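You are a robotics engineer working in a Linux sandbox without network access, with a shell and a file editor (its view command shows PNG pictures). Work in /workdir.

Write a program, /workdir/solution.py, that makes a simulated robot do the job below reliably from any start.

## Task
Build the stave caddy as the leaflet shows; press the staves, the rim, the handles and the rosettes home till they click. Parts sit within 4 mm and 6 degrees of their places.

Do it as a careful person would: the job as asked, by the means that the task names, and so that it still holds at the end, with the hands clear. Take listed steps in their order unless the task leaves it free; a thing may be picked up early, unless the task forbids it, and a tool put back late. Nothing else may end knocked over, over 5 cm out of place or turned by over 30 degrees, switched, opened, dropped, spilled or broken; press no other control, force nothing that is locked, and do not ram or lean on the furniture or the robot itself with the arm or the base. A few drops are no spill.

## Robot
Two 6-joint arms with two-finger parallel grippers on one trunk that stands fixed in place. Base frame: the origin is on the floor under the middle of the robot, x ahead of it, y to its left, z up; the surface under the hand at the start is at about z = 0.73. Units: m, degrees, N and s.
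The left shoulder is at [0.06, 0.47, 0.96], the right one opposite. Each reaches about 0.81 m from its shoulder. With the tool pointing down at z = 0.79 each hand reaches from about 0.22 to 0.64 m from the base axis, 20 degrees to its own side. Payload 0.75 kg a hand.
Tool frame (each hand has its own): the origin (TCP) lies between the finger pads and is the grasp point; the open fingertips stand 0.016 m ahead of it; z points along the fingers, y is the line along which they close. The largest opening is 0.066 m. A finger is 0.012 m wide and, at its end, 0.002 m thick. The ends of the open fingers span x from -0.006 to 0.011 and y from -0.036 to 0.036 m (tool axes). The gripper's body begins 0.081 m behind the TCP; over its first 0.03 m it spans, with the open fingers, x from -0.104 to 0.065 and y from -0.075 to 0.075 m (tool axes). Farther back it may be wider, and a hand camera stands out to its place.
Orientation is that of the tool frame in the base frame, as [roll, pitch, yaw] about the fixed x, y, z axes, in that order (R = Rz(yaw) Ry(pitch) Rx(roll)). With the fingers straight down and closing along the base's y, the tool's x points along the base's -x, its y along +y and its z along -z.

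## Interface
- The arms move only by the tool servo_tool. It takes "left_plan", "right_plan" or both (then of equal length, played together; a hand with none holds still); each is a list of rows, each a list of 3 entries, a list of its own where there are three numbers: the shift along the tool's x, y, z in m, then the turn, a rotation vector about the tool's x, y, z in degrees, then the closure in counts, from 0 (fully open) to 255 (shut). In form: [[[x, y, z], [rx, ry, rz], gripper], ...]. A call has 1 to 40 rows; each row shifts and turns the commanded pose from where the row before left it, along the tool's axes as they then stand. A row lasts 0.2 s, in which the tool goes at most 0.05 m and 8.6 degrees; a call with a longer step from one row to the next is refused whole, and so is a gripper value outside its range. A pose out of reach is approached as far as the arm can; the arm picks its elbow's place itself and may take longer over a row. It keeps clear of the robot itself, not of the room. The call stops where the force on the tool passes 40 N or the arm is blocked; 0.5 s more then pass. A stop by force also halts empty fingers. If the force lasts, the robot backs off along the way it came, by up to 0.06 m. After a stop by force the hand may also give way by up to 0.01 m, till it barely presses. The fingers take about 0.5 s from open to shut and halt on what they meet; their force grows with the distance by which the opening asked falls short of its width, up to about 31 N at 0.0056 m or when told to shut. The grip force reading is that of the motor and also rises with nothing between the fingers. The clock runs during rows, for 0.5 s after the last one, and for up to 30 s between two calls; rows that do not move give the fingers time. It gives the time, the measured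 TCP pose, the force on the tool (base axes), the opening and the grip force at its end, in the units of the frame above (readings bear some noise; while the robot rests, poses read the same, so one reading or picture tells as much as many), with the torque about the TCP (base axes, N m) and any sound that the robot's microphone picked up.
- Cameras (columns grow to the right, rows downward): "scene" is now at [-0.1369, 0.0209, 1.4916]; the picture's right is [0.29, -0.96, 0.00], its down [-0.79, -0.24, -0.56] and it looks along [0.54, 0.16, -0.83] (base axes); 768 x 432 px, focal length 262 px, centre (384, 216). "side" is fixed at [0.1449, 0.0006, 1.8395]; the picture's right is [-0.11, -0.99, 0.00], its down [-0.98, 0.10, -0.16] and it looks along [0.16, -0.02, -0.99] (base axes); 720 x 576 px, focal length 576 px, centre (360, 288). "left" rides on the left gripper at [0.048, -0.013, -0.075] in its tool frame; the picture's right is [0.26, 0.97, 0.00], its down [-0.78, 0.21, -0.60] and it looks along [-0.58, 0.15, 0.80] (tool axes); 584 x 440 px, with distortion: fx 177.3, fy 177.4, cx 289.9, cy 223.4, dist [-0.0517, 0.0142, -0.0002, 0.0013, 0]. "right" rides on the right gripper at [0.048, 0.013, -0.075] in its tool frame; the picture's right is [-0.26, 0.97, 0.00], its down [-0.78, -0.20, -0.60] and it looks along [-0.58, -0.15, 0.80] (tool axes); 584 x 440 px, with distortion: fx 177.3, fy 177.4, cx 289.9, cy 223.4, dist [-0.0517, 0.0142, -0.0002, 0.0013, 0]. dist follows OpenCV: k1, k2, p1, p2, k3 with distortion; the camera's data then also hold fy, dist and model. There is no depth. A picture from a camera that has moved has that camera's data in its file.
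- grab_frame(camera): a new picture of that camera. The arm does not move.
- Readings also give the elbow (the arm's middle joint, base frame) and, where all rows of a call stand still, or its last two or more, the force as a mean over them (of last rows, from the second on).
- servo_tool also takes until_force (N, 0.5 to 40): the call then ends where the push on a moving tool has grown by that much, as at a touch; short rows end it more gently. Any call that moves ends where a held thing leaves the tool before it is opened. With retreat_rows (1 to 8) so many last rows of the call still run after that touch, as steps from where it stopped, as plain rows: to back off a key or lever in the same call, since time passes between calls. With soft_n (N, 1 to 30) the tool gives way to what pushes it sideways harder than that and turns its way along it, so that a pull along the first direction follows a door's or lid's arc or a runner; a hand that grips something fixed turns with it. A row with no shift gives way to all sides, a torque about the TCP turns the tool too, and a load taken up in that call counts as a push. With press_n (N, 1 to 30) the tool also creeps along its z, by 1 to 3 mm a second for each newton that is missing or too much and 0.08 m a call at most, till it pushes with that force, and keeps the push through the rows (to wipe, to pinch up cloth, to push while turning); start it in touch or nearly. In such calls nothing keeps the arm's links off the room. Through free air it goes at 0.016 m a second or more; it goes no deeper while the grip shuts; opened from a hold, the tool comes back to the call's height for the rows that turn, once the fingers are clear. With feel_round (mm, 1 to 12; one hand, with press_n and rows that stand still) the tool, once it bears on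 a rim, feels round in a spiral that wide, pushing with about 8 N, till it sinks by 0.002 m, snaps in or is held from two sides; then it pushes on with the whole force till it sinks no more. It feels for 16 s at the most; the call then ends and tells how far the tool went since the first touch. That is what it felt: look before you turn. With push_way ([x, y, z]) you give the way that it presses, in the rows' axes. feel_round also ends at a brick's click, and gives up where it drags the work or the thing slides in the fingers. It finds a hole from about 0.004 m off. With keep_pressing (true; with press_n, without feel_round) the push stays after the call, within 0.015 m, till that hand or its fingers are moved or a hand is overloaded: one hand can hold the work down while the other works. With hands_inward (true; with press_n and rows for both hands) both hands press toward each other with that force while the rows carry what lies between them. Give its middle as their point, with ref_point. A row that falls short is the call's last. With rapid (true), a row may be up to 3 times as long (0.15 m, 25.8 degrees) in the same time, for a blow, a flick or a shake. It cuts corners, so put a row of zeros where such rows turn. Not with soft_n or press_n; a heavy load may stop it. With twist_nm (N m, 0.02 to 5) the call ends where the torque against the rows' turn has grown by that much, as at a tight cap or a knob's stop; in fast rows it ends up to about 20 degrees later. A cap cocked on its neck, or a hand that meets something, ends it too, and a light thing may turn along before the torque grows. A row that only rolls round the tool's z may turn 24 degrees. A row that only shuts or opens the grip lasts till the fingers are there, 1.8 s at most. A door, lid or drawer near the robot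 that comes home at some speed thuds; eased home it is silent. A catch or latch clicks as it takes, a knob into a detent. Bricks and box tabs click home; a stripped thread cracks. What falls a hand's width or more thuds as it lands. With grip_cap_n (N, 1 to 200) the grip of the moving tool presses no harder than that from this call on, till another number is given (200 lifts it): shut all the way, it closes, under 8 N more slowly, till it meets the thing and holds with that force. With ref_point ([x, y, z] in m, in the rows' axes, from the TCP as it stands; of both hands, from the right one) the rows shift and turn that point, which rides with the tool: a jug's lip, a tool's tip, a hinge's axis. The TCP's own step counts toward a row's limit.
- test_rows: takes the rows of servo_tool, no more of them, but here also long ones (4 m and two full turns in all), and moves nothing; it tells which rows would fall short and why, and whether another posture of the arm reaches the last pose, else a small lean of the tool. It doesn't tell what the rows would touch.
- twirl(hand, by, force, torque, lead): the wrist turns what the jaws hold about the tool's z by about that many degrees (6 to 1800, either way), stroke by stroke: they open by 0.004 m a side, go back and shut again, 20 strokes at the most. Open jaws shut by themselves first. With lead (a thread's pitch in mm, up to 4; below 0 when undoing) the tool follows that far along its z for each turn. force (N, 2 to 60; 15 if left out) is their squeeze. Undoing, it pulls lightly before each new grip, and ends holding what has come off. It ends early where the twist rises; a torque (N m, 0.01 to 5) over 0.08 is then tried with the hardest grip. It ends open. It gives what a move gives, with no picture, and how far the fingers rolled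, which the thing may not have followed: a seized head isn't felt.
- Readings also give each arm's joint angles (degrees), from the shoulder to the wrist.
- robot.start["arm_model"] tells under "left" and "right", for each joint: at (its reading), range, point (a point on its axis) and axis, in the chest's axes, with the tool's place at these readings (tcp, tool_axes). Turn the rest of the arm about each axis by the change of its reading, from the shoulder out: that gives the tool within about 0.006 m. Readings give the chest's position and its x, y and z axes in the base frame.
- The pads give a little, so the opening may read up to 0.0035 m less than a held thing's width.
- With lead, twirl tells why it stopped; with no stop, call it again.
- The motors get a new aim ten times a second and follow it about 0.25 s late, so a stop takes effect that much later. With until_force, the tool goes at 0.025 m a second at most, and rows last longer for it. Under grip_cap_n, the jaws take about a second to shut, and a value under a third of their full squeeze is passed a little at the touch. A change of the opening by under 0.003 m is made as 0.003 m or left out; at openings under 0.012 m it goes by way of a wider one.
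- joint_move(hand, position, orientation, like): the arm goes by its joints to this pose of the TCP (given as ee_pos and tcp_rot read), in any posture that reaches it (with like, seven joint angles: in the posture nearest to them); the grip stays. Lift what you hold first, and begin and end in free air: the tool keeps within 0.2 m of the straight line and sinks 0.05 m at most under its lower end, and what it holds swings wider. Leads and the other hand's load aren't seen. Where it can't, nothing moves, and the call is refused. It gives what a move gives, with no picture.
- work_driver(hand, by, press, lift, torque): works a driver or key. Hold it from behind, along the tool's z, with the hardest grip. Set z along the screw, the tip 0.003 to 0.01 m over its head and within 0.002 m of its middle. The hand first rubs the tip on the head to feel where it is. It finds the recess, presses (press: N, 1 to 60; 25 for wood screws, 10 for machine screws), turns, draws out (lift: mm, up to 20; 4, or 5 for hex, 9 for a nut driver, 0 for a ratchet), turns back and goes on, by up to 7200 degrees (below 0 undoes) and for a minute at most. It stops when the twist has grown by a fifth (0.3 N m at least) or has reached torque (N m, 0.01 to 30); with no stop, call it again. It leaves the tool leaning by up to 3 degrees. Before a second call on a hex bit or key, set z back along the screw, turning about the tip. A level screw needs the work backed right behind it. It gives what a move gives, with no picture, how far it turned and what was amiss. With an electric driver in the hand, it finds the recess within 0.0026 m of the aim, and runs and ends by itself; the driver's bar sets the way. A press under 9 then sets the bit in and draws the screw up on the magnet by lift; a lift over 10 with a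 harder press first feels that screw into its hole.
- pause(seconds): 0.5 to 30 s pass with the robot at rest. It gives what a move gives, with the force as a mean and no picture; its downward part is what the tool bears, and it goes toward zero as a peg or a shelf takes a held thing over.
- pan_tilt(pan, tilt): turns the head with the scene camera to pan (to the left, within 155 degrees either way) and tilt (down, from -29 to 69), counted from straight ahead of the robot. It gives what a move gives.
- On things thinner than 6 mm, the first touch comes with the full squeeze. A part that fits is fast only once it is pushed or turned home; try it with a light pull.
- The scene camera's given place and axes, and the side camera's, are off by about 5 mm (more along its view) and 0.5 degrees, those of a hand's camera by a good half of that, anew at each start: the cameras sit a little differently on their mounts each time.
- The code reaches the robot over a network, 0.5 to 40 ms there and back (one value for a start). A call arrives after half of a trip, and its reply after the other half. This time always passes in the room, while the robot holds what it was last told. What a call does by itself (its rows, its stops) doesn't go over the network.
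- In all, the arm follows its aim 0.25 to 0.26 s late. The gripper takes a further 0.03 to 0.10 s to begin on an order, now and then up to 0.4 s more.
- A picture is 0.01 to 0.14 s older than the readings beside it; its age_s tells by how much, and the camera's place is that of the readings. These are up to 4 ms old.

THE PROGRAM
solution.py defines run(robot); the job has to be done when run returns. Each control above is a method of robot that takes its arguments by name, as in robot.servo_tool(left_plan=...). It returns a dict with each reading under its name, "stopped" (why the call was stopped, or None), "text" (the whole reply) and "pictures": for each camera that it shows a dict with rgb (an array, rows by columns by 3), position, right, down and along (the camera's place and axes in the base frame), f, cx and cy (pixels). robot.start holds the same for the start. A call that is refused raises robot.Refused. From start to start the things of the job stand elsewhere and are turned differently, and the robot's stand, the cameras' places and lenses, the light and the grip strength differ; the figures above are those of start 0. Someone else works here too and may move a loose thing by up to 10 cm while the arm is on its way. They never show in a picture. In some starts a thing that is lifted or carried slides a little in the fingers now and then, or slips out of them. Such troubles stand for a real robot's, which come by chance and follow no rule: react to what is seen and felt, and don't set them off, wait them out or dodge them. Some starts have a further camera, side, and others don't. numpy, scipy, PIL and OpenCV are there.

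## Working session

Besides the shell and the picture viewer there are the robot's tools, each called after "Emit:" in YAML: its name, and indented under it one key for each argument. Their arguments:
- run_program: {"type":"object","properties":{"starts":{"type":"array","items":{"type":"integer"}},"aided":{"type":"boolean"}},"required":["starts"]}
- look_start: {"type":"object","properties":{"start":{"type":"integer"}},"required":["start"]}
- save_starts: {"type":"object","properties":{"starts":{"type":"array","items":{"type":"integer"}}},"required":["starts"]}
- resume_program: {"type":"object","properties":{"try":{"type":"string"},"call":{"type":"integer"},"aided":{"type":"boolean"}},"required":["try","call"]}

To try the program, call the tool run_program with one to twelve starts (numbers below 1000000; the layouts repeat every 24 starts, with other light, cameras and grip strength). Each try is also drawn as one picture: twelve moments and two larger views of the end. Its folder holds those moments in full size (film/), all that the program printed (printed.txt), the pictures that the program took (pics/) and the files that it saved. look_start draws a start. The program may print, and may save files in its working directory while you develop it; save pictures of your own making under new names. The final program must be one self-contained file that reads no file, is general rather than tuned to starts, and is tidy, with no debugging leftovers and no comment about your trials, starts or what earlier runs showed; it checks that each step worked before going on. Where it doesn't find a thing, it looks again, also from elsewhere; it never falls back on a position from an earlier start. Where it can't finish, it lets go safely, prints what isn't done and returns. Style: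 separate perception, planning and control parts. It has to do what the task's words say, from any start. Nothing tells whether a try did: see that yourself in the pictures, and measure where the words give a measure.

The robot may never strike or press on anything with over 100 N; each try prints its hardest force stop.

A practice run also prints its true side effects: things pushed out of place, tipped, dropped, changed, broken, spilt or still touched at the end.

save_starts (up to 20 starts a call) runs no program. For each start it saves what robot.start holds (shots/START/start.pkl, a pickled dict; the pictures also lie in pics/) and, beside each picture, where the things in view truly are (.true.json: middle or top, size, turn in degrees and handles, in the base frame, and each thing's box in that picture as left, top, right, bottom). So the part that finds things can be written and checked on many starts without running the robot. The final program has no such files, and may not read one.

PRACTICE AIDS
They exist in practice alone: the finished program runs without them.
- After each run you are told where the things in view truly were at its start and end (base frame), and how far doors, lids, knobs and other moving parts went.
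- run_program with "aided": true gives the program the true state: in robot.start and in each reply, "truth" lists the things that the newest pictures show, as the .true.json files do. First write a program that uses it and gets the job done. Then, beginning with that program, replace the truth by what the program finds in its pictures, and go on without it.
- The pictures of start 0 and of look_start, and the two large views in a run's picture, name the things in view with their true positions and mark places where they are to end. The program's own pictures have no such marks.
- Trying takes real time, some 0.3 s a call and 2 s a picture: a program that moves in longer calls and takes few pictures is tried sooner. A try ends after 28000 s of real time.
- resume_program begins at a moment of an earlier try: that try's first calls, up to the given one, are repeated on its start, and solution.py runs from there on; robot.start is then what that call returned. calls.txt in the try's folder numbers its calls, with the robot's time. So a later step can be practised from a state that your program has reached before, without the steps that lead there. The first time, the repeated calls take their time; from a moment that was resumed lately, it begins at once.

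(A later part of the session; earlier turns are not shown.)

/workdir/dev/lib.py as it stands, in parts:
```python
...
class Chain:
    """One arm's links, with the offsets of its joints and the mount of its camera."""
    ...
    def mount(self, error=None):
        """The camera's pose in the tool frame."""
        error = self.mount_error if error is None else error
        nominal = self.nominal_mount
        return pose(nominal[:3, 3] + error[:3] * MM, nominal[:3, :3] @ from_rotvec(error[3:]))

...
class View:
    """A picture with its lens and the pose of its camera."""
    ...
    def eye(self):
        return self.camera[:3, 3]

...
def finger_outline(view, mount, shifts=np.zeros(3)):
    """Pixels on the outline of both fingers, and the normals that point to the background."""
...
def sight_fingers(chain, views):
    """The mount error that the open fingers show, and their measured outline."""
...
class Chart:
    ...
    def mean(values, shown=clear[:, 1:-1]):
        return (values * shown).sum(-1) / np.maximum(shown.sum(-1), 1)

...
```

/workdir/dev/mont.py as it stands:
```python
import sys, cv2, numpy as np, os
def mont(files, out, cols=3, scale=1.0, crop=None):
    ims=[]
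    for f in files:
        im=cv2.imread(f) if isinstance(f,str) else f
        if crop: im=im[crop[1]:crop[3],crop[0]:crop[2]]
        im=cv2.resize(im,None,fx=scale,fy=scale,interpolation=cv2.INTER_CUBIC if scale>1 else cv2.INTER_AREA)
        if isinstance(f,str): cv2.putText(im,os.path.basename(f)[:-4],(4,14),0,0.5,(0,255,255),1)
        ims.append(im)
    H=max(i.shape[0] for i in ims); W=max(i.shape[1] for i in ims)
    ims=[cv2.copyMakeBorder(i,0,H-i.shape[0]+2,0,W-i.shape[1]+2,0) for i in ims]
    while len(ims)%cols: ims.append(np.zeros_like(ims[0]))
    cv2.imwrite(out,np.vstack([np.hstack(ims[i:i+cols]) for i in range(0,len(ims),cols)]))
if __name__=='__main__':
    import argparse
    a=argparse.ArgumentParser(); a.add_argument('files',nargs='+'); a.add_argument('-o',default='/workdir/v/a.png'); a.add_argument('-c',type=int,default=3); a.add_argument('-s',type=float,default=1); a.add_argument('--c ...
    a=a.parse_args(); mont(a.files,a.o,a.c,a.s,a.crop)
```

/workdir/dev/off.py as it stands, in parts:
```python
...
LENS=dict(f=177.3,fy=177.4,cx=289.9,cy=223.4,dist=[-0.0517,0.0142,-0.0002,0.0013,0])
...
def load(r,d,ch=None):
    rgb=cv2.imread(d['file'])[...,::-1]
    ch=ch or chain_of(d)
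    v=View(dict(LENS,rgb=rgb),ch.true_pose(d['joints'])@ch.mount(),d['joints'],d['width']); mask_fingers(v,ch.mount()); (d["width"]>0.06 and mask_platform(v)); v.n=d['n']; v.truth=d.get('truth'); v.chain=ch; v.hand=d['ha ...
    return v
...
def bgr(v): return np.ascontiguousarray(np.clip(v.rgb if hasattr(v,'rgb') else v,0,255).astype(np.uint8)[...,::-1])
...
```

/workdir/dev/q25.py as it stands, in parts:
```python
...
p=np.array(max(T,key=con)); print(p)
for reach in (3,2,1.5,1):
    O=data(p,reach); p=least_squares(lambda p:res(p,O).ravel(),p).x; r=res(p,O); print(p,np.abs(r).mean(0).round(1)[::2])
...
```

```bash
cd /workdir/dev; cat > q26.py <<'EOF'
from off import *
import lib
D=pickle.load(open('/tmp/fingers.pkl','rb')); ims=[]
F=lib.FINGER_EDGES
for k in [('70','right'),('93','left')]:
    lib.FINGER_EDGES=F; d=D[k]
    chain=Chain(k[1]); views=[View(dict(LENS,rgb=x),np.eye(4),None,d['width']) for x in d['rgb']]
    e,ol=sight_fingers(chain,views); l=np.mean([v.rgb for v in views],0)
    im=cv2.resize(bgr(255*(l/255)**0.6),None,fx=3,fy=3,interpolation=cv2.INTER_CUBIC)
    for p,c in (((-0.7,2.7,-13.4,6.1),(0,255,0)),((-5,2.3,-18,5.8),(0,0,255))):
        lib.FINGER_EDGES=[((p[0],p[1],-6),(p[2],p[3],-42),-1,10)]
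        for u in finger_outline(views[0],chain.mount(e))[0]: cv2.circle(im,tuple(int(x) for x in (u+.5)*3),2,c,-1)
    ims.append(im[450:1150,300:1500])
mont(ims,'/workdir/v/a.png',2,0.66)
EOF
./py q26.py
```

```text
(no output)
```

View /workdir/v/a.png

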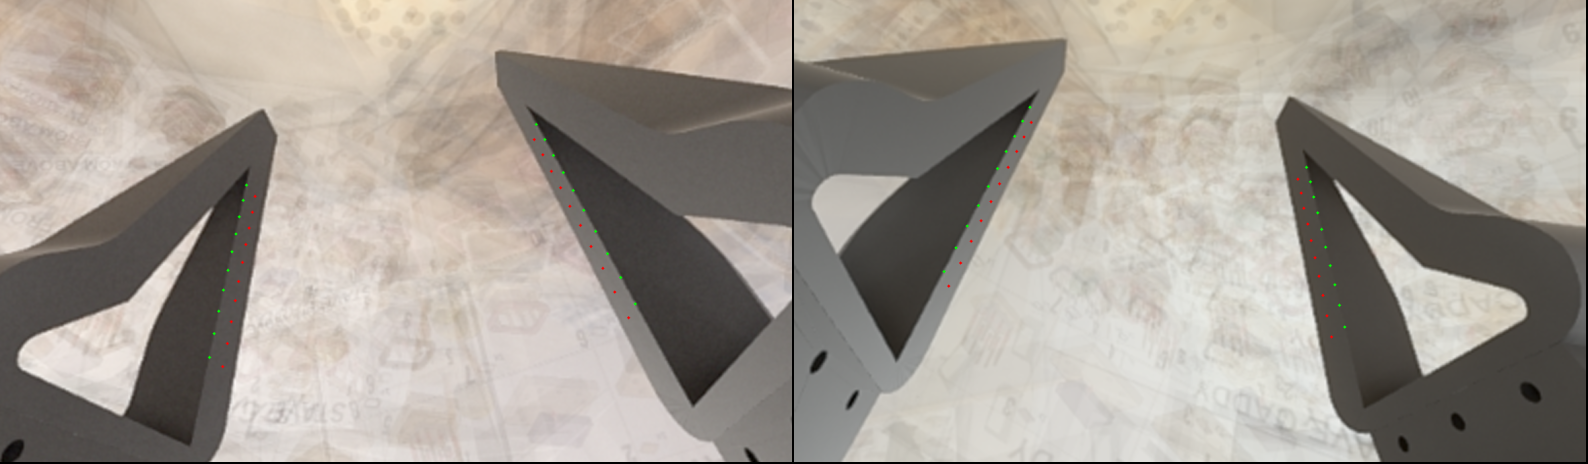

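```bash
cd /workdir/dev; sed -i 's/^T=.*/T=[(a,c,b,d) for a,c in[(-0.66,2.72)] for b in np.arange(-22,-8,0.5) for d in np.arange(3,10,0.4)]/' q25.py; ./py q25.py
```

```text
95
[-0.66  2.72 -9.5   4.6 ]
[ -0.72   2.74 -13.17   6.05] [0.2 0.2 0.2 0.2 0.2 0.2 0.2 0.7 1.5 1.8]
[ -0.69   2.73 -13.3    6.11] [0.2 0.2 0.2 0.2 0.2 0.2 0.3 0.7 1.2 1.4]
[ -0.68   2.72 -13.23   6.08] [0.2 0.2 0.2 0.2 0.3 0.2 0.3 0.6 1.2 1.4]
[ -0.72   2.74 -13.03   6.  ] [0.2 0.2 0.2 0.2 0.3 0.2 0.3 0.7 1.2 1.4]
[0.56 0.47 0.39 0.34 0.32 0.32 0.34 0.37 0.41 0.45 0.23 0.21 0.19 0.17 0.17 0.17 0.19 0.2  0.22 0.23]
```

```bash
cd /workdir/dev; sed -i 's/^T=.*/T=[(-0.7,2.73,-6.6,4.32)]/; s/p\[3\],-42)/p[3],-23)/; s/(3,2,1.5,1)/(2,1.5,1)/' q25.py; ./py q25.py
```

```text
95
[-0.7   2.73 -6.6   4.32]
[-0.63  2.72 -6.79  4.36] [0.1 0.1 0.1 0.2 0.2 0.2 0.2 0.2 0.5 0.6]
[-0.64  2.73 -6.74  4.34] [0.1 0.1 0.2 0.2 0.2 0.2 0.2 0.2 0.5 0.6]
[-0.66  2.73 -6.69  4.32] [0.1 0.1 0.1 0.2 0.2 0.2 0.2 0.2 0.5 0.6]
[0.56 0.52 0.47 0.43 0.39 0.36 0.34 0.33 0.32 0.31 0.23 0.22 0.21 0.2  0.19 0.18 0.18 0.17 0.17 0.17]
```

```bash
cd /workdir/dev; ls; wc -l src/*; cat build.sh; cat e30.py; cat devlog.py
```

```text
an2.py
an3.py
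an4.py
an5.py
an6.py
an7.py
an8.py
an9.py
b1.pkl
b1.py
b2.pkl
b2.py
b3.py
b4.pkl
b4.py
b4.txt
b5.py
b6.py
b7.py
build.sh
cal1.pkl
cal1.py
cal2.py
cal3.pkl
cal3.py
cal4.py
ch_006_start0.pkl
ch_006_start3.pkl
ckname.py
devlog.py
e1.py
e10.py
e11.py
e12.py
e13.py
e14.py
e15.py
e16.py
e2.py
e20.py
e21.py
e22.py
e23.py
e24.py
e3.py
e30.py
e4.py
e5.py
e6.py
e7.py
e8.py
e9.py
ed.py
fing.pkl
fing.py
fing2.py
geo.py
h1.py
h10.py
h11.py
h2.py
h3.py
h4.py
h5.py
h6.py
h7.py
h8.py
h9.py
hb.pkl
hb.py
k1.py
lib.py
m1.py
m2.py
m3.py
m4.py
m5.py
m6.py
m7.py
mont.py
mres.sh
multi.py
off.py
p1.py
p2.py
p3.py
pd.py
pd2.py
plot.py
py
q.py
q1.py
q10.py
q11.pkl
q11.py
q12.py
q13.py
q14.py
q15.py
q16.py
q17.py
q18.py
q19.py
q2.py
q20.py
q21.py
q22.py
q23.py
q24.py
q25.py
q26.py
q3.py
q4.pkl
q4.py
q5.py
q6.py
q7.py
q8.py
q9.py
r1.py
r2.pkl
r2.py
r3.py
r39.py
r39b.py
r39c.py
r39d.py
r39e.py
r39f.py
r39g.py
r39h.py
r4.py
r5.py
res.sh
ro1.py
ro2.py
ro3.py
ro4.py
ro5.py
ro6.py
ro7.py
ro8.py
ro9.py
rp.py
rp2.py
rp3.py
s1.pkl
s1.py
s2.py
s3.py
s4.py
src
src_046
src_060
src_064
src_073
t.py
t1.py
t2.py
t3.py
t4.py
t5.py
t6.py
t7.py
t8.py
t9.npy
t9.py
tb.py
views.py
vp.py
x2.py
x3.py
x4.py
x5.py
x6.py
x7.py
x8.py
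x_base.py
   121 src/00_head.py
    61 src/05_kit.py
    80 src/10_robot.py
   200 src/20_view.py
   105 src/30_holes.py
    39 src/35_calib.py
   196 src/40_edges.py
    19 src/41_table.py
    83 src/42_staves.py
    50 src/43_pad.py
   165 src/44_bands.py
    51 src/46_rim.py
   146 src/47_handle.py
    36 src/48_caddy.py
    87 src/49_fallen.py
   236 src/50_control.py
   291 src/60_plan.py
   325 src/70_job.py
   544 src/80_steps.py
   209 src/82_top.py
    16 src/90_run.py
  3060 total
#!/bin/bash
# usage: build.sh [extra files...]  -> dev/lib.py (library) and solution.py (library + extras)
cd /workdir/dev
cat src/*.py > lib.py
cat lib.py "$@" > ../solution.py
_sits = Job.band_sits
def band_sits(self, arm):
    r = _sits(self, arm)
    on = [t for t in things("band") if np.linalg.norm(t["centre"][:2] - self.places["base"][:2, 3]) < 0.04]
    if (on or Spy.truth) and things("base"):
        good = len(on) == self.layers + 1 and all(t["tilt"] < 4 and np.linalg.norm(np.subtract(t["centre"], things("base")[0]["centre"])[:2]) < 0.004 for t in on) and max(t["centre"][2] for t in on) < self.layer_height(1)
        log("TRUTH", r, good, [(t["centre"], t["yaw"], t["tilt"]) for t in on[-1:]] if not good else "")
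        if not good and len(on) > self.layers: checkpoint(self, "hung")
    return r
Job.band_sits = band_sits
_ck = checkpoint
def checkpoint(job, tag):
    if tag != "low": _ck(job, tag)
_back = Job.back_off
def back_off(self, arm):
    _back(self, arm); checkpoint(self, "trouble")
Job.back_off = back_off
_lay = Job.lay_pad
def lay_pad(self): checkpoint(self, "centred"); _lay(self); checkpoint(self, "pad")
Job.lay_pad = lay_pad
_rim = Job.fit_on_rim
def fit_on_rim(self): _rim(self); checkpoint(self, "rim")
Job.fit_on_rim = fit_on_rim
def lying(): return [(t["centre"], t["yaw"], t["tilt"]) for t in things("stave") if t["centre"][2] < 0.78 or t["tilt"] > 5]
_seek = Job.seek_stave
def seek_stave(self):
    checkpoint(self, "seek")
    try: return _seek(self)
    finally:
        b = things("base"); log("TRUTH lying", lying(), "offset", b and self.places["base"][:2, 3] - b[0]["centre"][:2])
Job.seek_stave = seek_stave
run = guarded(run)

# ---------------- development harness (not part of the final program) ----------------
import pickle, time, os, traceback
np.set_printoptions(suppress=True, linewidth=200, precision=2)
LOG = open("log.txt", "w")
REC = dict(calls=[], views=[], notes=[])
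def log(*a):
    print("[%d]" % Spy.n, *a, file=LOG); LOG.flush()
class Spy:
    n = 0
    truth = {}
    def __init__(self, robot):
        self.r = robot; self.start = robot.start; self.Refused = robot.Refused
        Spy.truth = robot.start.get("truth"); Spy.last_truth = Spy.truth
    def __getattr__(self, name):
        def call(**kw):
            r = getattr(self.r, name)(**kw); Spy.n += 1
            if r.get("truth") and name == "grab_frame": Spy.last_truth = r["truth"]
            REC["calls"].append((Spy.n, name, {k: v for k, v in kw.items() if not k.endswith("_plan")}, {k: v for k, v in r.items() if k not in ("pictures",)}))
            extra = [l for l in r.get("text", "").split("\n") if l and not l.startswith(("left_", "right_", "time_s", "chest", "head pan", "right joints", "left joints", "stops so far")) and l.strip()]
            if name != "grab_frame" and extra: log("   >>", " | ".join(extra)[:300])
            return r
        return call
_look, _send = Arm.look, Arm.send
def look(self, *a, **k):
    v = _look(self, *a, **k); v.n = Spy.n; v.truth = Spy.last_truth
    REC["views"].append(dict(n=Spy.n, hand=self.name, joints=v.joints, width=v.width, camera=v.camera, offsets=self.chain.offsets.copy(), mount=self.chain.mount_error.copy(), truth=Spy.last_truth))
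    return v
def send(self, aims, *a, **k):
    try: _send(self, aims, *a, **k)
    finally: REC["notes"].append(("send", Spy.n, self.name, np.array(aims), self.aim.copy(), self.joints.copy(), self.goal.copy(), self.trail.copy(), self.trails.copy(), None, self.force.copy(), self.width))
Arm.look, Arm.send = look, send
def save_rec(): pickle.dump(REC, open("rec.pkl", "wb"))
def things(name, truth=None): return [t for t in (truth or Spy.last_truth or []) if name in t["name"]]

def checkpoint(job, tag):
    log("checkpoint", tag)
    if tag != "ready": job = copy.copy(job); job.table_views = []; job.records = []; job.outlines = {}
    class P(pickle.Pickler):
        def persistent_id(self, o): return "robot" if isinstance(o, Spy) else None
        def reducer_override(self, o):
            if isinstance(o, View): return (View.__new__, (View,), {k: ({} if k == "cache" else v.astype(np.uint8) if k in ("rgb", "free") else v) for k, v in o.__dict__.items()})
            return NotImplemented
    import sys, types
    m = sys.modules.setdefault(__name__, types.ModuleType(__name__)); m.__dict__.update({k: v for k, v in globals().items() if isinstance(v, type)})
    with open("ck_%d.pkl" % Spy.n, "wb") as f: P(f).dump(job)
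def restore(robot, path):
    class U(pickle.Unpickler):
        def persistent_load(self, i): return robot
        def find_class(self, m, n): return globals()[n] if n in globals() and isinstance(globals()[n], type) and not m.startswith(("numpy", "scipy")) else super().find_class(m, n)
    Spy.n = int(path.split("_")[-1][:-4])
    job = U(open(path, "rb")).load()
    for _, v in getattr(job, "table_views", []): v.rgb, v.free = v.rgb.astype(np.float32), v.free.astype(np.float32)
    fresh = Job(robot)
    for o, f in ((job, fresh), (job.left, fresh.left), (job.right, fresh.right)):
        for k, v in f.__dict__.items(): o.__dict__.setdefault(k, v)
    return job

def state(a, tag=""):
    T = a.tool; r = a.reply
    log(tag, "p", T[:3, 3] * 1000, "err", (T - a.target)[:3, 3] * 1000, "F", a.force, "w", round(a.width * 1000, 1), "side", a.side_push[:2])
def observe(arm, c, d=0.2, z=0.83):
    out = bearing(c - arm.chain.shoulder)
    for lean in range(70, 0, -3):
        T = pose(np.array([c[0], c[1], z]) - d * heading(out), hand_down(out, lean))
        if arm.chain.margin(T) > 0: break
    log("observer lean", lean)
    arm.move(shifted(T, [0, 0, 0.05]), T)
def guarded(f):
    def run(robot):
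        robot = Spy(robot)
        try: f(robot)
        except SystemError: log('END')
        except Exception:
            log(traceback.format_exc()); print(traceback.format_exc()[-120:])
        finally: save_rec()
    return run
def note(*w): log(*[round(float(x), 3) if isinstance(x, (float, np.floating)) else np.array(x) if isinstance(x, list) else x for x in w])
```

```bash
cd /workdir/dev; cat src/00_head.py src/05_kit.py src/10_robot.py src/20_view.py
```

```text
"""Builds the stave caddy: pad, ten staves, four bands, rim, two handles and two rosettes.

Sections: geometry, kit and robot data, perception, control, planning, the job.
Lengths are in metres, angles in degrees, poses are 4 x 4 matrices in the base frame.
"""
import contextlib
import copy
import functools
import itertools

import cv2
import numpy as np
from scipy import ndimage
from scipy.optimize import least_squares
from scipy.spatial.transform import Rotation

MM = 0.001
UP = np.array([0.0, 0.0, 1.0])


def note(*words):
    pass


class Trouble(Exception):
    """A step has not worked out."""


# ======================================================================================
# Geometry
# ======================================================================================

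def spin(axis, angle):
    """Rotation matrix about the x (0), y (1) or z (2) axis."""
    c, s = np.cos(np.radians(angle)), np.sin(np.radians(angle))
    i, j = (axis + 1) % 3, (axis + 2) % 3
    m = np.eye(3)
    m[i, i], m[i, j], m[j, i], m[j, j] = c, -s, s, c
    return m


def from_rotvec(vector):
    return cv2.Rodrigues(np.radians(np.asarray(vector, float)))[0]


def to_rotvec(matrix):
    return Rotation.from_matrix(matrix).as_rotvec(degrees=True)


def turn_onto(a, b):
    """The shortest rotation that takes one direction to another."""
    axis = np.cross(a, b)
    return from_rotvec(unit(axis) * np.degrees(np.arctan2(np.linalg.norm(axis), np.dot(a, b))))


def pose(position=(0, 0, 0), rotation=np.eye(3)):
    m = np.eye(4)
    m[:3, :3], m[:3, 3] = rotation, position
    return m


def flat_pose(x, y, z, yaw):
    return pose((x, y, z), spin(2, yaw))


def inverse(m):
    return pose(-m[:3, :3].T @ m[:3, 3], m[:3, :3].T)


def apply(m, points):
    return np.asarray(points, float) @ m[:3, :3].T + m[:3, 3]


def shifted(m, shift):
    return pose(m[:3, 3] + shift, m[:3, :3])


def nudged(m, change):
    """The pose shifted (mm) along and turned about its own axes."""
    return m @ pose(np.asarray(change[:3]) * MM, from_rotvec(change[3:]))


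def blend(a, b, share):
    turn = from_rotvec(share * to_rotvec(a[:3, :3].T @ b[:3, :3]))
    return pose(a[:3, 3] + share * (b[:3, 3] - a[:3, 3]), a[:3, :3] @ turn)


def gap(a, b):
    """Distance and angle between two poses."""
    return np.linalg.norm(a[:3, 3] - b[:3, 3]), np.linalg.norm(to_rotvec(a[:3, :3].T @ b[:3, :3]))


def unit(v):
    v = np.asarray(v, float)
    return v / np.maximum(np.linalg.norm(v, axis=-1, keepdims=True), 1e-12)


def bearing(v):
    return np.degrees(np.arctan2(v[1], v[0]))


def heading(angle):
    return spin(2, angle)[:, 0]


def yaw_of(m):
    return bearing(m[:3, 0])


def tilt_of(m):
    return np.degrees(np.arccos(np.clip(m[2, 2], -1, 1)))


def wrap(angle, period=360.0):
    return (angle + period / 2) % period - period / 2


def hand_down(yaw, lean=0.0, lean_to=None):
    """Tool rotation with the camera facing along yaw and the fingers leaning towards lean_to."""
    across = heading((yaw if lean_to is None else lean_to) - 90)
    return from_rotvec(lean * across) @ spin(2, yaw) @ np.diag([-1.0, 1.0, -1.0])


# ======================================================================================
# The kit, as the leaflet shows it
# ======================================================================================

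def rectangle(x, y, z=0.0):
    return np.array([(x, y, z), (-x, y, z), (-x, -y, z), (x, -y, z)], float) * MM


def cuboid(x, y, low, high, middle=(0, 0)):
    return np.vstack([rectangle(x, y, low), rectangle(x, y, high)]) + np.array([*middle, 0]) * MM


def frame(x, y, inner_x, inner_y, height):
    """The corners of a frame's four bars."""
    return [bar for side in (-1, 1) for bar in (cuboid(x, (y - inner_y) / 2, 0, height, (0, side * (y + inner_y) / 2)),
                                                cuboid((x - inner_x) / 2, y, 0, height, (side * (x + inner_x) / 2, 0)))]


TABLE, TRAY = 0.730, 0.738
PLATFORM_EDGE, PLATFORM_FACE = 0.183, (0.776, 0.83)
BASE_HALF, BASE_TOP = (68 * MM, 52 * MM), 0.748
STAVE_HOLES = np.vstack([rectangle(36, 38), rectangle(54, 18), rectangle(0, 38)[::2]])
HOLE_RADIUS, HOLE_DEPTH = 4.65 * MM, 12 * MM
PAD_HALF, PAD_THICKNESS, PAD_ROUNDING = (46 * MM, 29 * MM), 14 * MM, 2.5 * MM
PAD_BODY = cuboid(46, 29, 0, 13)
STAVE_LENGTH, STAVE_RADIUS, STAVE_END_RADIUS, STAVE_TAPER = 96 * MM, 4.5 * MM, 3 * MM, 3 * MM
STAVE_TOP = BASE_TOP - HOLE_DEPTH + STAVE_LENGTH
STAVE_BODY, STAVE_CORE = cuboid(7, 7, -2, 96), cuboid(4.7, 4.7, 12, 96)
# A lying stave's pose has its origin in the middle and its x along the axis; this turns it into a standing one's.
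FROM_FOOT = pose((-STAVE_LENGTH / 2, 0, 0), spin(1, 90))
STAVE_AXIS = np.outer(np.linspace(-0.5, 0.5, 7), (STAVE_LENGTH, 0, 0))
BANDS = ["black", "cream", "pink", "brown"]
BAND_HALF, BAND_CORNER, BAND_WALL, BAND_HEIGHT = (64 * MM, 48 * MM), 12 * MM, 7 * MM, 18 * MM
BAND_BODY = frame(68, 52, 60, 44, 18)
HANDLE_HOLES = rectangle(54, 34)
ROSETTE_HOLES = rectangle(18, 38)[1::2]
RIM_HOLES = np.vstack([STAVE_HOLES, HANDLE_HOLES, ROSETTE_HOLES])
RIM_THICKNESS, RIM_WINDOW = 12 * MM, (44.5 * MM, 29.5 * MM)
RIM_BODY = [bar - RIM_THICKNESS * UP for bar in frame(68, 52, 44, 29, 12)]
CADDY_BODY = cuboid(72, 56, -18, 100)
HANDLE_CORNERS = np.array([(39.8, 0, 3.3), (30.8, 0, 39), (-30.8, 0, 39), (-39.8, 0, 3.3)]) * MM
HANDLE_RADIUS, HANDLE_PEG, HANDLE_TOP = 4.2 * MM, 9 * MM, 43 * MM
HANDLE_BODY = np.vstack([rectangle(46, 6, -2), rectangle(36, 6, 45)])
HANDLE_SEATS = [flat_pose(x * MM, 0, 0, 90) for x in (54, -54)]
# A rosette's heights are counted from the end of its pin.
ROSETTE_RADIUS, ROSETTE_PIN, ROSETTE_FACE = 15 * MM, 10 * MM, 18 * MM
HEART_RADIUS, HEART_TOP = 7.1 * MM, 22 * MM
PETAL_RADIUS, PETAL_MIDDLE = 4.6 * MM, np.array([11, 0, 18.8]) * MM
ROSETTE_BODY = cuboid(16, 16, 10, 23)
# Its petals, heart and collar as flattened balls: middle height, radius and half thickness.
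ROSETTE_BALLS = np.array([(16, 14.5, 4), (19, 7, 3.2), (12.5, 7, 3)]) * MM
# How far it leans when it has tipped over onto its pin and its petals.
ROSETTE_TIPPED = 52

# The right tray's fixed racks, in the frame of the stave rack.
RACK_PLACES = np.array([(x, y, 0) for x in (-22.5, 22.5) for y in (100, 50, 0, -50, -100)]) * MM
HANDLE_RACK, ROSETTE_RACK = flat_pose(-0.103, 0.082, 0, 0), flat_pose(-0.114, -0.0675, 0, 0)
HANDLE_SLOTS = [HANDLE_RACK @ flat_pose(0, y * MM, 12 * MM, 0) for y in (28, -28)]
RACK_HEIGHT, RACK_HOLE_RADIUS, TRAY_MIDDLE = 14 * MM, 5.1 * MM, (-0.116, 0, 0)

# ======================================================================================
# Kinematics
# ======================================================================================

UPPER_ARM, FOREARM, HAND = np.array([0.06, 0.0, 0.3]), 0.3, 0.1995
FLANGE = np.array([[0.0, 0.0, 1.0], [0.0, 1.0, 0.0], [-1.0, 0.0, 0.0]])
JOINT_LOW = np.array([-150.0, -60.0, 30.0, -80.0, 8.0, -168.0])
JOINT_HIGH = np.array([150.0, 67.0, 160.0, 80.0, 120.0, 168.0])


class Chain:
    """One arm's links, with the offsets of its joints and the mount of its camera."""

    def __init__(self, name):
        self.side = 1.0 if name == "right" else -1.0
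        self.shoulder = np.array([0.06, -0.47 * self.side, 0.96])
        place = np.array([0.0483, 0.0128 * self.side, -0.0742])
        along = unit([-0.5768, -0.1528 * self.side, 0.8025])
        right = unit(np.cross(UP, along)) * -1.0
        self.nominal_mount = pose(place, np.column_stack([right, np.cross(along, right), along]))
        self.offsets = np.zeros(6)
        self.mount_error = np.zeros(6)

    def mount(self, error=None):
        """The camera's pose in the tool frame."""
        error = self.mount_error if error is None else error
        nominal = self.nominal_mount
        return pose(nominal[:3, 3] + error[:3] * MM, nominal[:3, :3] @ from_rotvec(error[3:]))

    def links(self, q):
        """Tool pose, and a point and the direction of each joint's axis."""
        s = self.side
        waist = spin(2, s * q[0])
        elbow = self.shoulder + waist @ spin(1, q[1]) @ UPPER_ARM
        fore = waist @ spin(1, q[1] + q[2] - 90)
        wrist = elbow + FOREARM * fore[:, 0]
        rolled = fore @ spin(0, s * q[3])
        hand = rolled @ spin(1, q[4]) @ spin(0, s * q[5])
        points = np.array([self.shoulder, self.shoulder, elbow, elbow, wrist, wrist])
        axes = np.array([s * UP, waist[:, 1], waist[:, 1], s * fore[:, 0], rolled[:, 1], s * hand[:, 0]])
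        return pose(wrist + HAND * hand[:, 0], hand @ FLANGE), points, axes

    def forward(self, q):
        return self.links(q)[0]

    def levers(self, q, point):
        """Speed of a point that rides with the tool, per radian of each joint (6 x 3)."""
        _, points, axes = self.links(q)
        return np.cross(axes, point - points)

    def solve(self, tool):
        """Joint angles for a tool pose, elbow up; a pose beyond the reach is drawn in towards the shoulder."""
        s = self.side
        w = tool[:3, 3] - HAND * tool[:3, 2] - self.shoulder
        upper = np.linalg.norm(UPPER_ARM)
        crank = np.degrees(np.arctan2(UPPER_ARM[0], UPPER_ARM[2]))
        span = np.clip(np.linalg.norm(w), 0.05, upper + FOREARM - 3 * MM)
        lift = np.degrees(np.arccos((upper ** 2 + span ** 2 - FOREARM ** 2) / (2 * upper * span)))
        bend = np.degrees(np.arccos((span ** 2 - upper ** 2 - FOREARM ** 2) / (2 * upper * FOREARM)))
        q1 = np.degrees(np.arctan2(np.hypot(w[0], w[1]), w[2])) - lift - crank
        q2 = bend + crank
        m = (spin(2, bearing(w)) @ spin(1, q1 + q2 - 90)).T @ tool[:3, :3] @ FLANGE.T
        wrist = np.degrees([s * np.arctan2(m[1, 0], -m[2, 0]), np.arccos(np.clip(m[0, 0], -1, 1)),
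                            s * np.arctan2(m[0, 1], m[0, 2])])
        return np.array([s * bearing(w), q1, q2, *wrist])

    def true_pose(self, q):
        """Where the tool truly is when the motors read q."""
        return self.forward(q + self.offsets)

    def joints_for(self, tool):
        """What the motors read when the tool truly is at this pose."""
        return self.solve(tool) - self.offsets

    def margin(self, tool):
        """Degrees between a pose and the nearest end of a joint's useful range."""
        q = self.joints_for(tool)
        return min((q - JOINT_LOW).min(), (JOINT_HIGH - q).min())


# ======================================================================================
# Perception: pictures
# ======================================================================================

class View:
    """A picture with its lens and the pose of its camera."""

    def __init__(self, picture, camera=None, joints=None, width=None):
        self.rgb = np.asarray(picture["rgb"], np.float32)
        self.focal = np.array([picture["f"], picture.get("fy", picture["f"])], float)
        self.centre = np.array([picture["cx"], picture["cy"]], float)
        self.dist = np.array(picture.get("dist", np.zeros(5)), float)
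        if camera is None:
            axes = np.column_stack([picture["right"], picture["down"], picture["along"]])
            camera = pose(picture["position"], Rotation.from_matrix(axes).as_matrix())
        self.camera, self.joints, self.width = camera, joints, width
        self.free = np.ones(self.rgb.shape[:2], np.float32)
        self.cache = {}

    @property
    def eye(self):
        return self.camera[:3, 3]

    def project(self, points, camera=None):
        camera = self.camera if camera is None else camera
        p = (np.asarray(points) - camera[:3, 3]) @ camera[:3, :3]
        depth = np.maximum(p[..., 2], 1e-4)
        x, y = p[..., 0] / depth, p[..., 1] / depth
        k1, k2, p1, p2, _ = self.dist
        r2 = np.minimum(x * x + y * y, 6.0)
        k = 1 + k1 * r2 + k2 * r2 * r2
        u = x * k + 2 * p1 * x * y + p2 * (r2 + 2 * x * x)
        v = y * k + p1 * (r2 + 2 * y * y) + 2 * p2 * x * y
        return np.stack([u, v], -1) * self.focal + self.centre

    def rays(self, pixels):
        matrix = np.array([[self.focal[0], 0, self.centre[0]], [0, self.focal[1], self.centre[1]], [0, 0, 1]])
        pixels = np.asarray(pixels, float)
        flat = cv2.undistortPoints(pixels.reshape(-1, 1, 2), matrix, self.dist)[:, 0]
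        rays = unit(np.column_stack([flat, np.ones(len(flat))])) @ self.camera[:3, :3].T
        return rays.reshape(pixels.shape[:-1] + (3,))

    def on_level(self, pixels, z):
        """The points at height z that these pixels show."""
        rays = self.rays(pixels)
        return self.eye + rays * ((z - self.eye[2]) / np.minimum(rays[..., 2], -1e-3))[..., None]

    def read(self, pixels, image=None):
        """Values of the picture, or of another layer of it, between the pixels; zero outside."""
        pixels = np.asarray(pixels)
        count = pixels.size // 2
        flat = np.zeros((-(-count // 1024) * 1024, 2), np.float32)
        flat[:count] = np.clip(pixels.reshape(-1, 2), -1e4, 1e4)
        image = self.rgb if image is None else image
        values = cv2.remap(image, flat.reshape(-1, 1024, 2), None, cv2.INTER_LINEAR)
        return values.reshape((-1,) + image.shape[2:])[:count].reshape(pixels.shape[:-1] + image.shape[2:])

    def shows(self, points):
        """Which points lie in the picture and clear of the fingers."""
        return self.read(self.project(points), self.free) > 0.99

    def hide(self, corners, camera=None):
        """Marks what a convex body with these corners hides; its part behind the lens is cut off."""
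        camera = self.camera if camera is None else camera
        depth = (corners - camera[:3, 3]) @ camera[:3, 2] - 2 * MM
        cuts = [corners[a] + (corners[b] - corners[a]) * depth[a] / (depth[a] - depth[b])
                for a in np.flatnonzero(depth > 0) for b in np.flatnonzero(depth <= 0)]
        if depth.max() > 0:
            pixels = self.project(np.vstack([corners[depth > 0], *cuts]), camera)
            cv2.fillConvexPoly(self.free, cv2.convexHull(np.round(pixels).astype(np.int32)), 0)

    def shrunk(self, factor):
        """A coarser copy of the view, in which the grain of a near thing no longer shows."""
        view = copy.copy(self)
        view.rgb, view.free = (cv2.resize(layer, None, fx=1 / factor, fy=1 / factor, interpolation=cv2.INTER_AREA)
                               for layer in (self.rgb, self.free))
        view.focal, view.centre, view.cache = self.focal / factor, (self.centre + 0.5) / factor - 0.5, {}
        return view

    def riding_with(self, other):
        """A copy of the view for looking at what is held: nothing is hidden, and its camera is where the other's is."""
        view = copy.copy(self)
        view.free, view.camera = np.ones_like(self.free), other.camera
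        return view

    def behind(self, bodies):
        """A copy of the view in which these convex bodies hide what lies behind them."""
        view = copy.copy(self)
        view.free = self.free.copy()
        for corners in bodies:
            view.hide(corners)
        return view


def gauss_newton(residuals, start, rounds=6, step=1e-3):
    """Least squares for small, well-scaled problems; a step that overshoots is shortened."""
    x = np.array(start, float)
    for _ in range(rounds):
        r = residuals(x)
        jacobian = np.column_stack([(residuals(x + step * e) - r) / step for e in np.eye(len(x))])
        change = np.linalg.lstsq(jacobian, -r, rcond=None)[0]
        change = min((share * change for share in (1, 0.6, 0.3)), key=lambda c: np.sum(residuals(x + c) ** 2))
        x += change
        if np.abs(change).max() < 2e-3:
            break
    return x


def soften(errors, scale):
    """Errors in units of scale, with the large ones made to count little."""
    e = errors / scale
    return np.sign(e) * 2 * np.sqrt(np.log1p(e * e / 4))


# ======================================================================================
# Perception: the hand's own fingers
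# ======================================================================================

# Outline edges of the finger on the tool's +y side, from its inner face (mm), the side on
# which the background lies, and the number of points to check on each.
FINGER_EDGES = [((9.36, 5.30, 9.38), (16.54, 20.48, -26.12), 1, 12),
                ((2.68, 0.08, 16.89), (-2.10, 0.08, 16.43), -1, 5),
                ((-5.12, 0.93, 7.83), (-23.49, 6.00, -43.57), -1, 14)]
FINGER_HULLS = [[(7.5, 0, 18), (7.5, 3, 18), (-6, 0, 18), (-6, 3, 18), (18, 23, -28), (18, 4, -28),
                 (-30, 6, -58), (-30, 30, -58)],
                [(19, 4, -28), (19, 24, -28), (25, 6, -37), (25, 28, -37), (27, 6, -48), (27, 30, -48),
                 (-30, 6, -58), (-30, 45, -58), (25, 6, -68), (25, 45, -68)]]
MOUNT_SPREAD = np.array([3.0, 3.0, 3.0, 0.3, 0.3, 0.3])


def finger_outline(view, mount, shifts=np.zeros(3)):
    """Pixels on the outline of both fingers, and the normals that point to the background."""
    pixels, normals = [], []
    for side in (-1, 1):
        for a, b, outward, count in FINGER_EDGES:
            points = (np.linspace(a, b, count) * MM + [0, view.width / 2, 0]) * [1, side, 1]
            u = view.project(points - shifts[..., None, :], mount)
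            t = unit(np.gradient(u, axis=-2))
            pixels.append(u)
            normals.append(t[..., ::-1] * [1, -1] * outward * side)
    return np.concatenate(pixels, -2), np.concatenate(normals, -2)


def mask_fingers(view, mount):
    """Marks what the fingers and the gripper's body hide."""
    for side, hull in itertools.product((-1, 1), FINGER_HULLS):
        view.hide((np.array(hull) * MM + [0, view.width / 2, 0]) * [1, side, 1], mount)
    view.free[345:] = 0
    view.free = cv2.erode(view.free, np.ones((3, 3), np.uint8))


def mask_platform(view):
    """Marks what the robot's platform hides, which stands out over the table."""
    rows, columns = view.free.shape
    pixels = np.dstack(np.meshgrid(np.arange(1.5, columns, 4), np.arange(1.5, rows, 4)))
    clear = np.min([view.on_level(pixels, min(z, view.eye[2]))[..., 0] for z in PLATFORM_FACE], 0) > PLATFORM_EDGE + 0.011
    view.free *= cv2.resize(np.float32(clear), (columns, rows), interpolation=cv2.INTER_NEAREST)


def sight_fingers(chain, views):
    """The mount error that the open fingers show, and their measured outline."""
    view, light = views[0], np.mean([v.rgb.max(2) for v in views], axis=0)
    shifts = np.array(list(itertools.product(range(-12, 13), repeat=3)), float)
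    u, n = finger_outline(view, chain.nominal_mount, shifts * MM)
    outside = np.minimum(view.read(u + 1.5 * n, light), view.read(u + 5 * n, light))
    scores, fits = np.clip(outside - view.read(u - 1.5 * n, light), -60, 120).sum(1), []

    def residuals(error):
        return np.r_[finger_errors(chain, outline, error, reach / 4), error / MOUNT_SPREAD]

    for _ in range(6):
        error = np.r_[shifts[scores.argmax()], 0, 0, 0]
        scores[np.linalg.norm(shifts - error[:3], axis=1) < 4] = -np.inf
        for reach in (3, 2, 1, 1):
            outline = trace_fingers(view, chain.mount(error), light, reach)
            error = gauss_newton(residuals, error, 3)
        fits.append((np.sum(residuals(error) ** 2) + 5 * np.sum(outline[2] < 0.2), error, outline))
    note("fingers", [round(f[0]) for f in fits])
    return min(fits, key=lambda fit: fit[0])[1:]


def trace_fingers(view, mount, light, reach):
    """The dark-to-light edges next to the expected outline, and a weight for each."""
    u, n = finger_outline(view, mount)
    steps = np.arange(-reach - 2, reach + 2.01, 0.25)
    profiles = view.read(u[:, None] + n[:, None] * steps[:, None], light)
    first = (profiles[:, 12:-4] - profiles[:, 4:-12]).argmax(1)
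    windows = np.array([p[k:k + 17] for p, k in zip(profiles, first)])
    low, high = windows[:, :2].mean(1), windows[:, -2:].mean(1)
    share = np.clip((high[:, None] - windows) / np.maximum(high - low, 1)[:, None], 0, 1)
    edge = u + n * (steps[first] + 0.25 * (share.sum(1) - 0.5))[:, None]
    return view, edge, np.clip((high - low - 25) / 40, 0, 1)


def finger_errors(chain, outline, mount_error, scale=0.25):
    view, edge, weight = outline
    u, n = finger_outline(view, chain.mount(mount_error))
    return soften(((edge - u) * n).sum(1), scale) * weight
```

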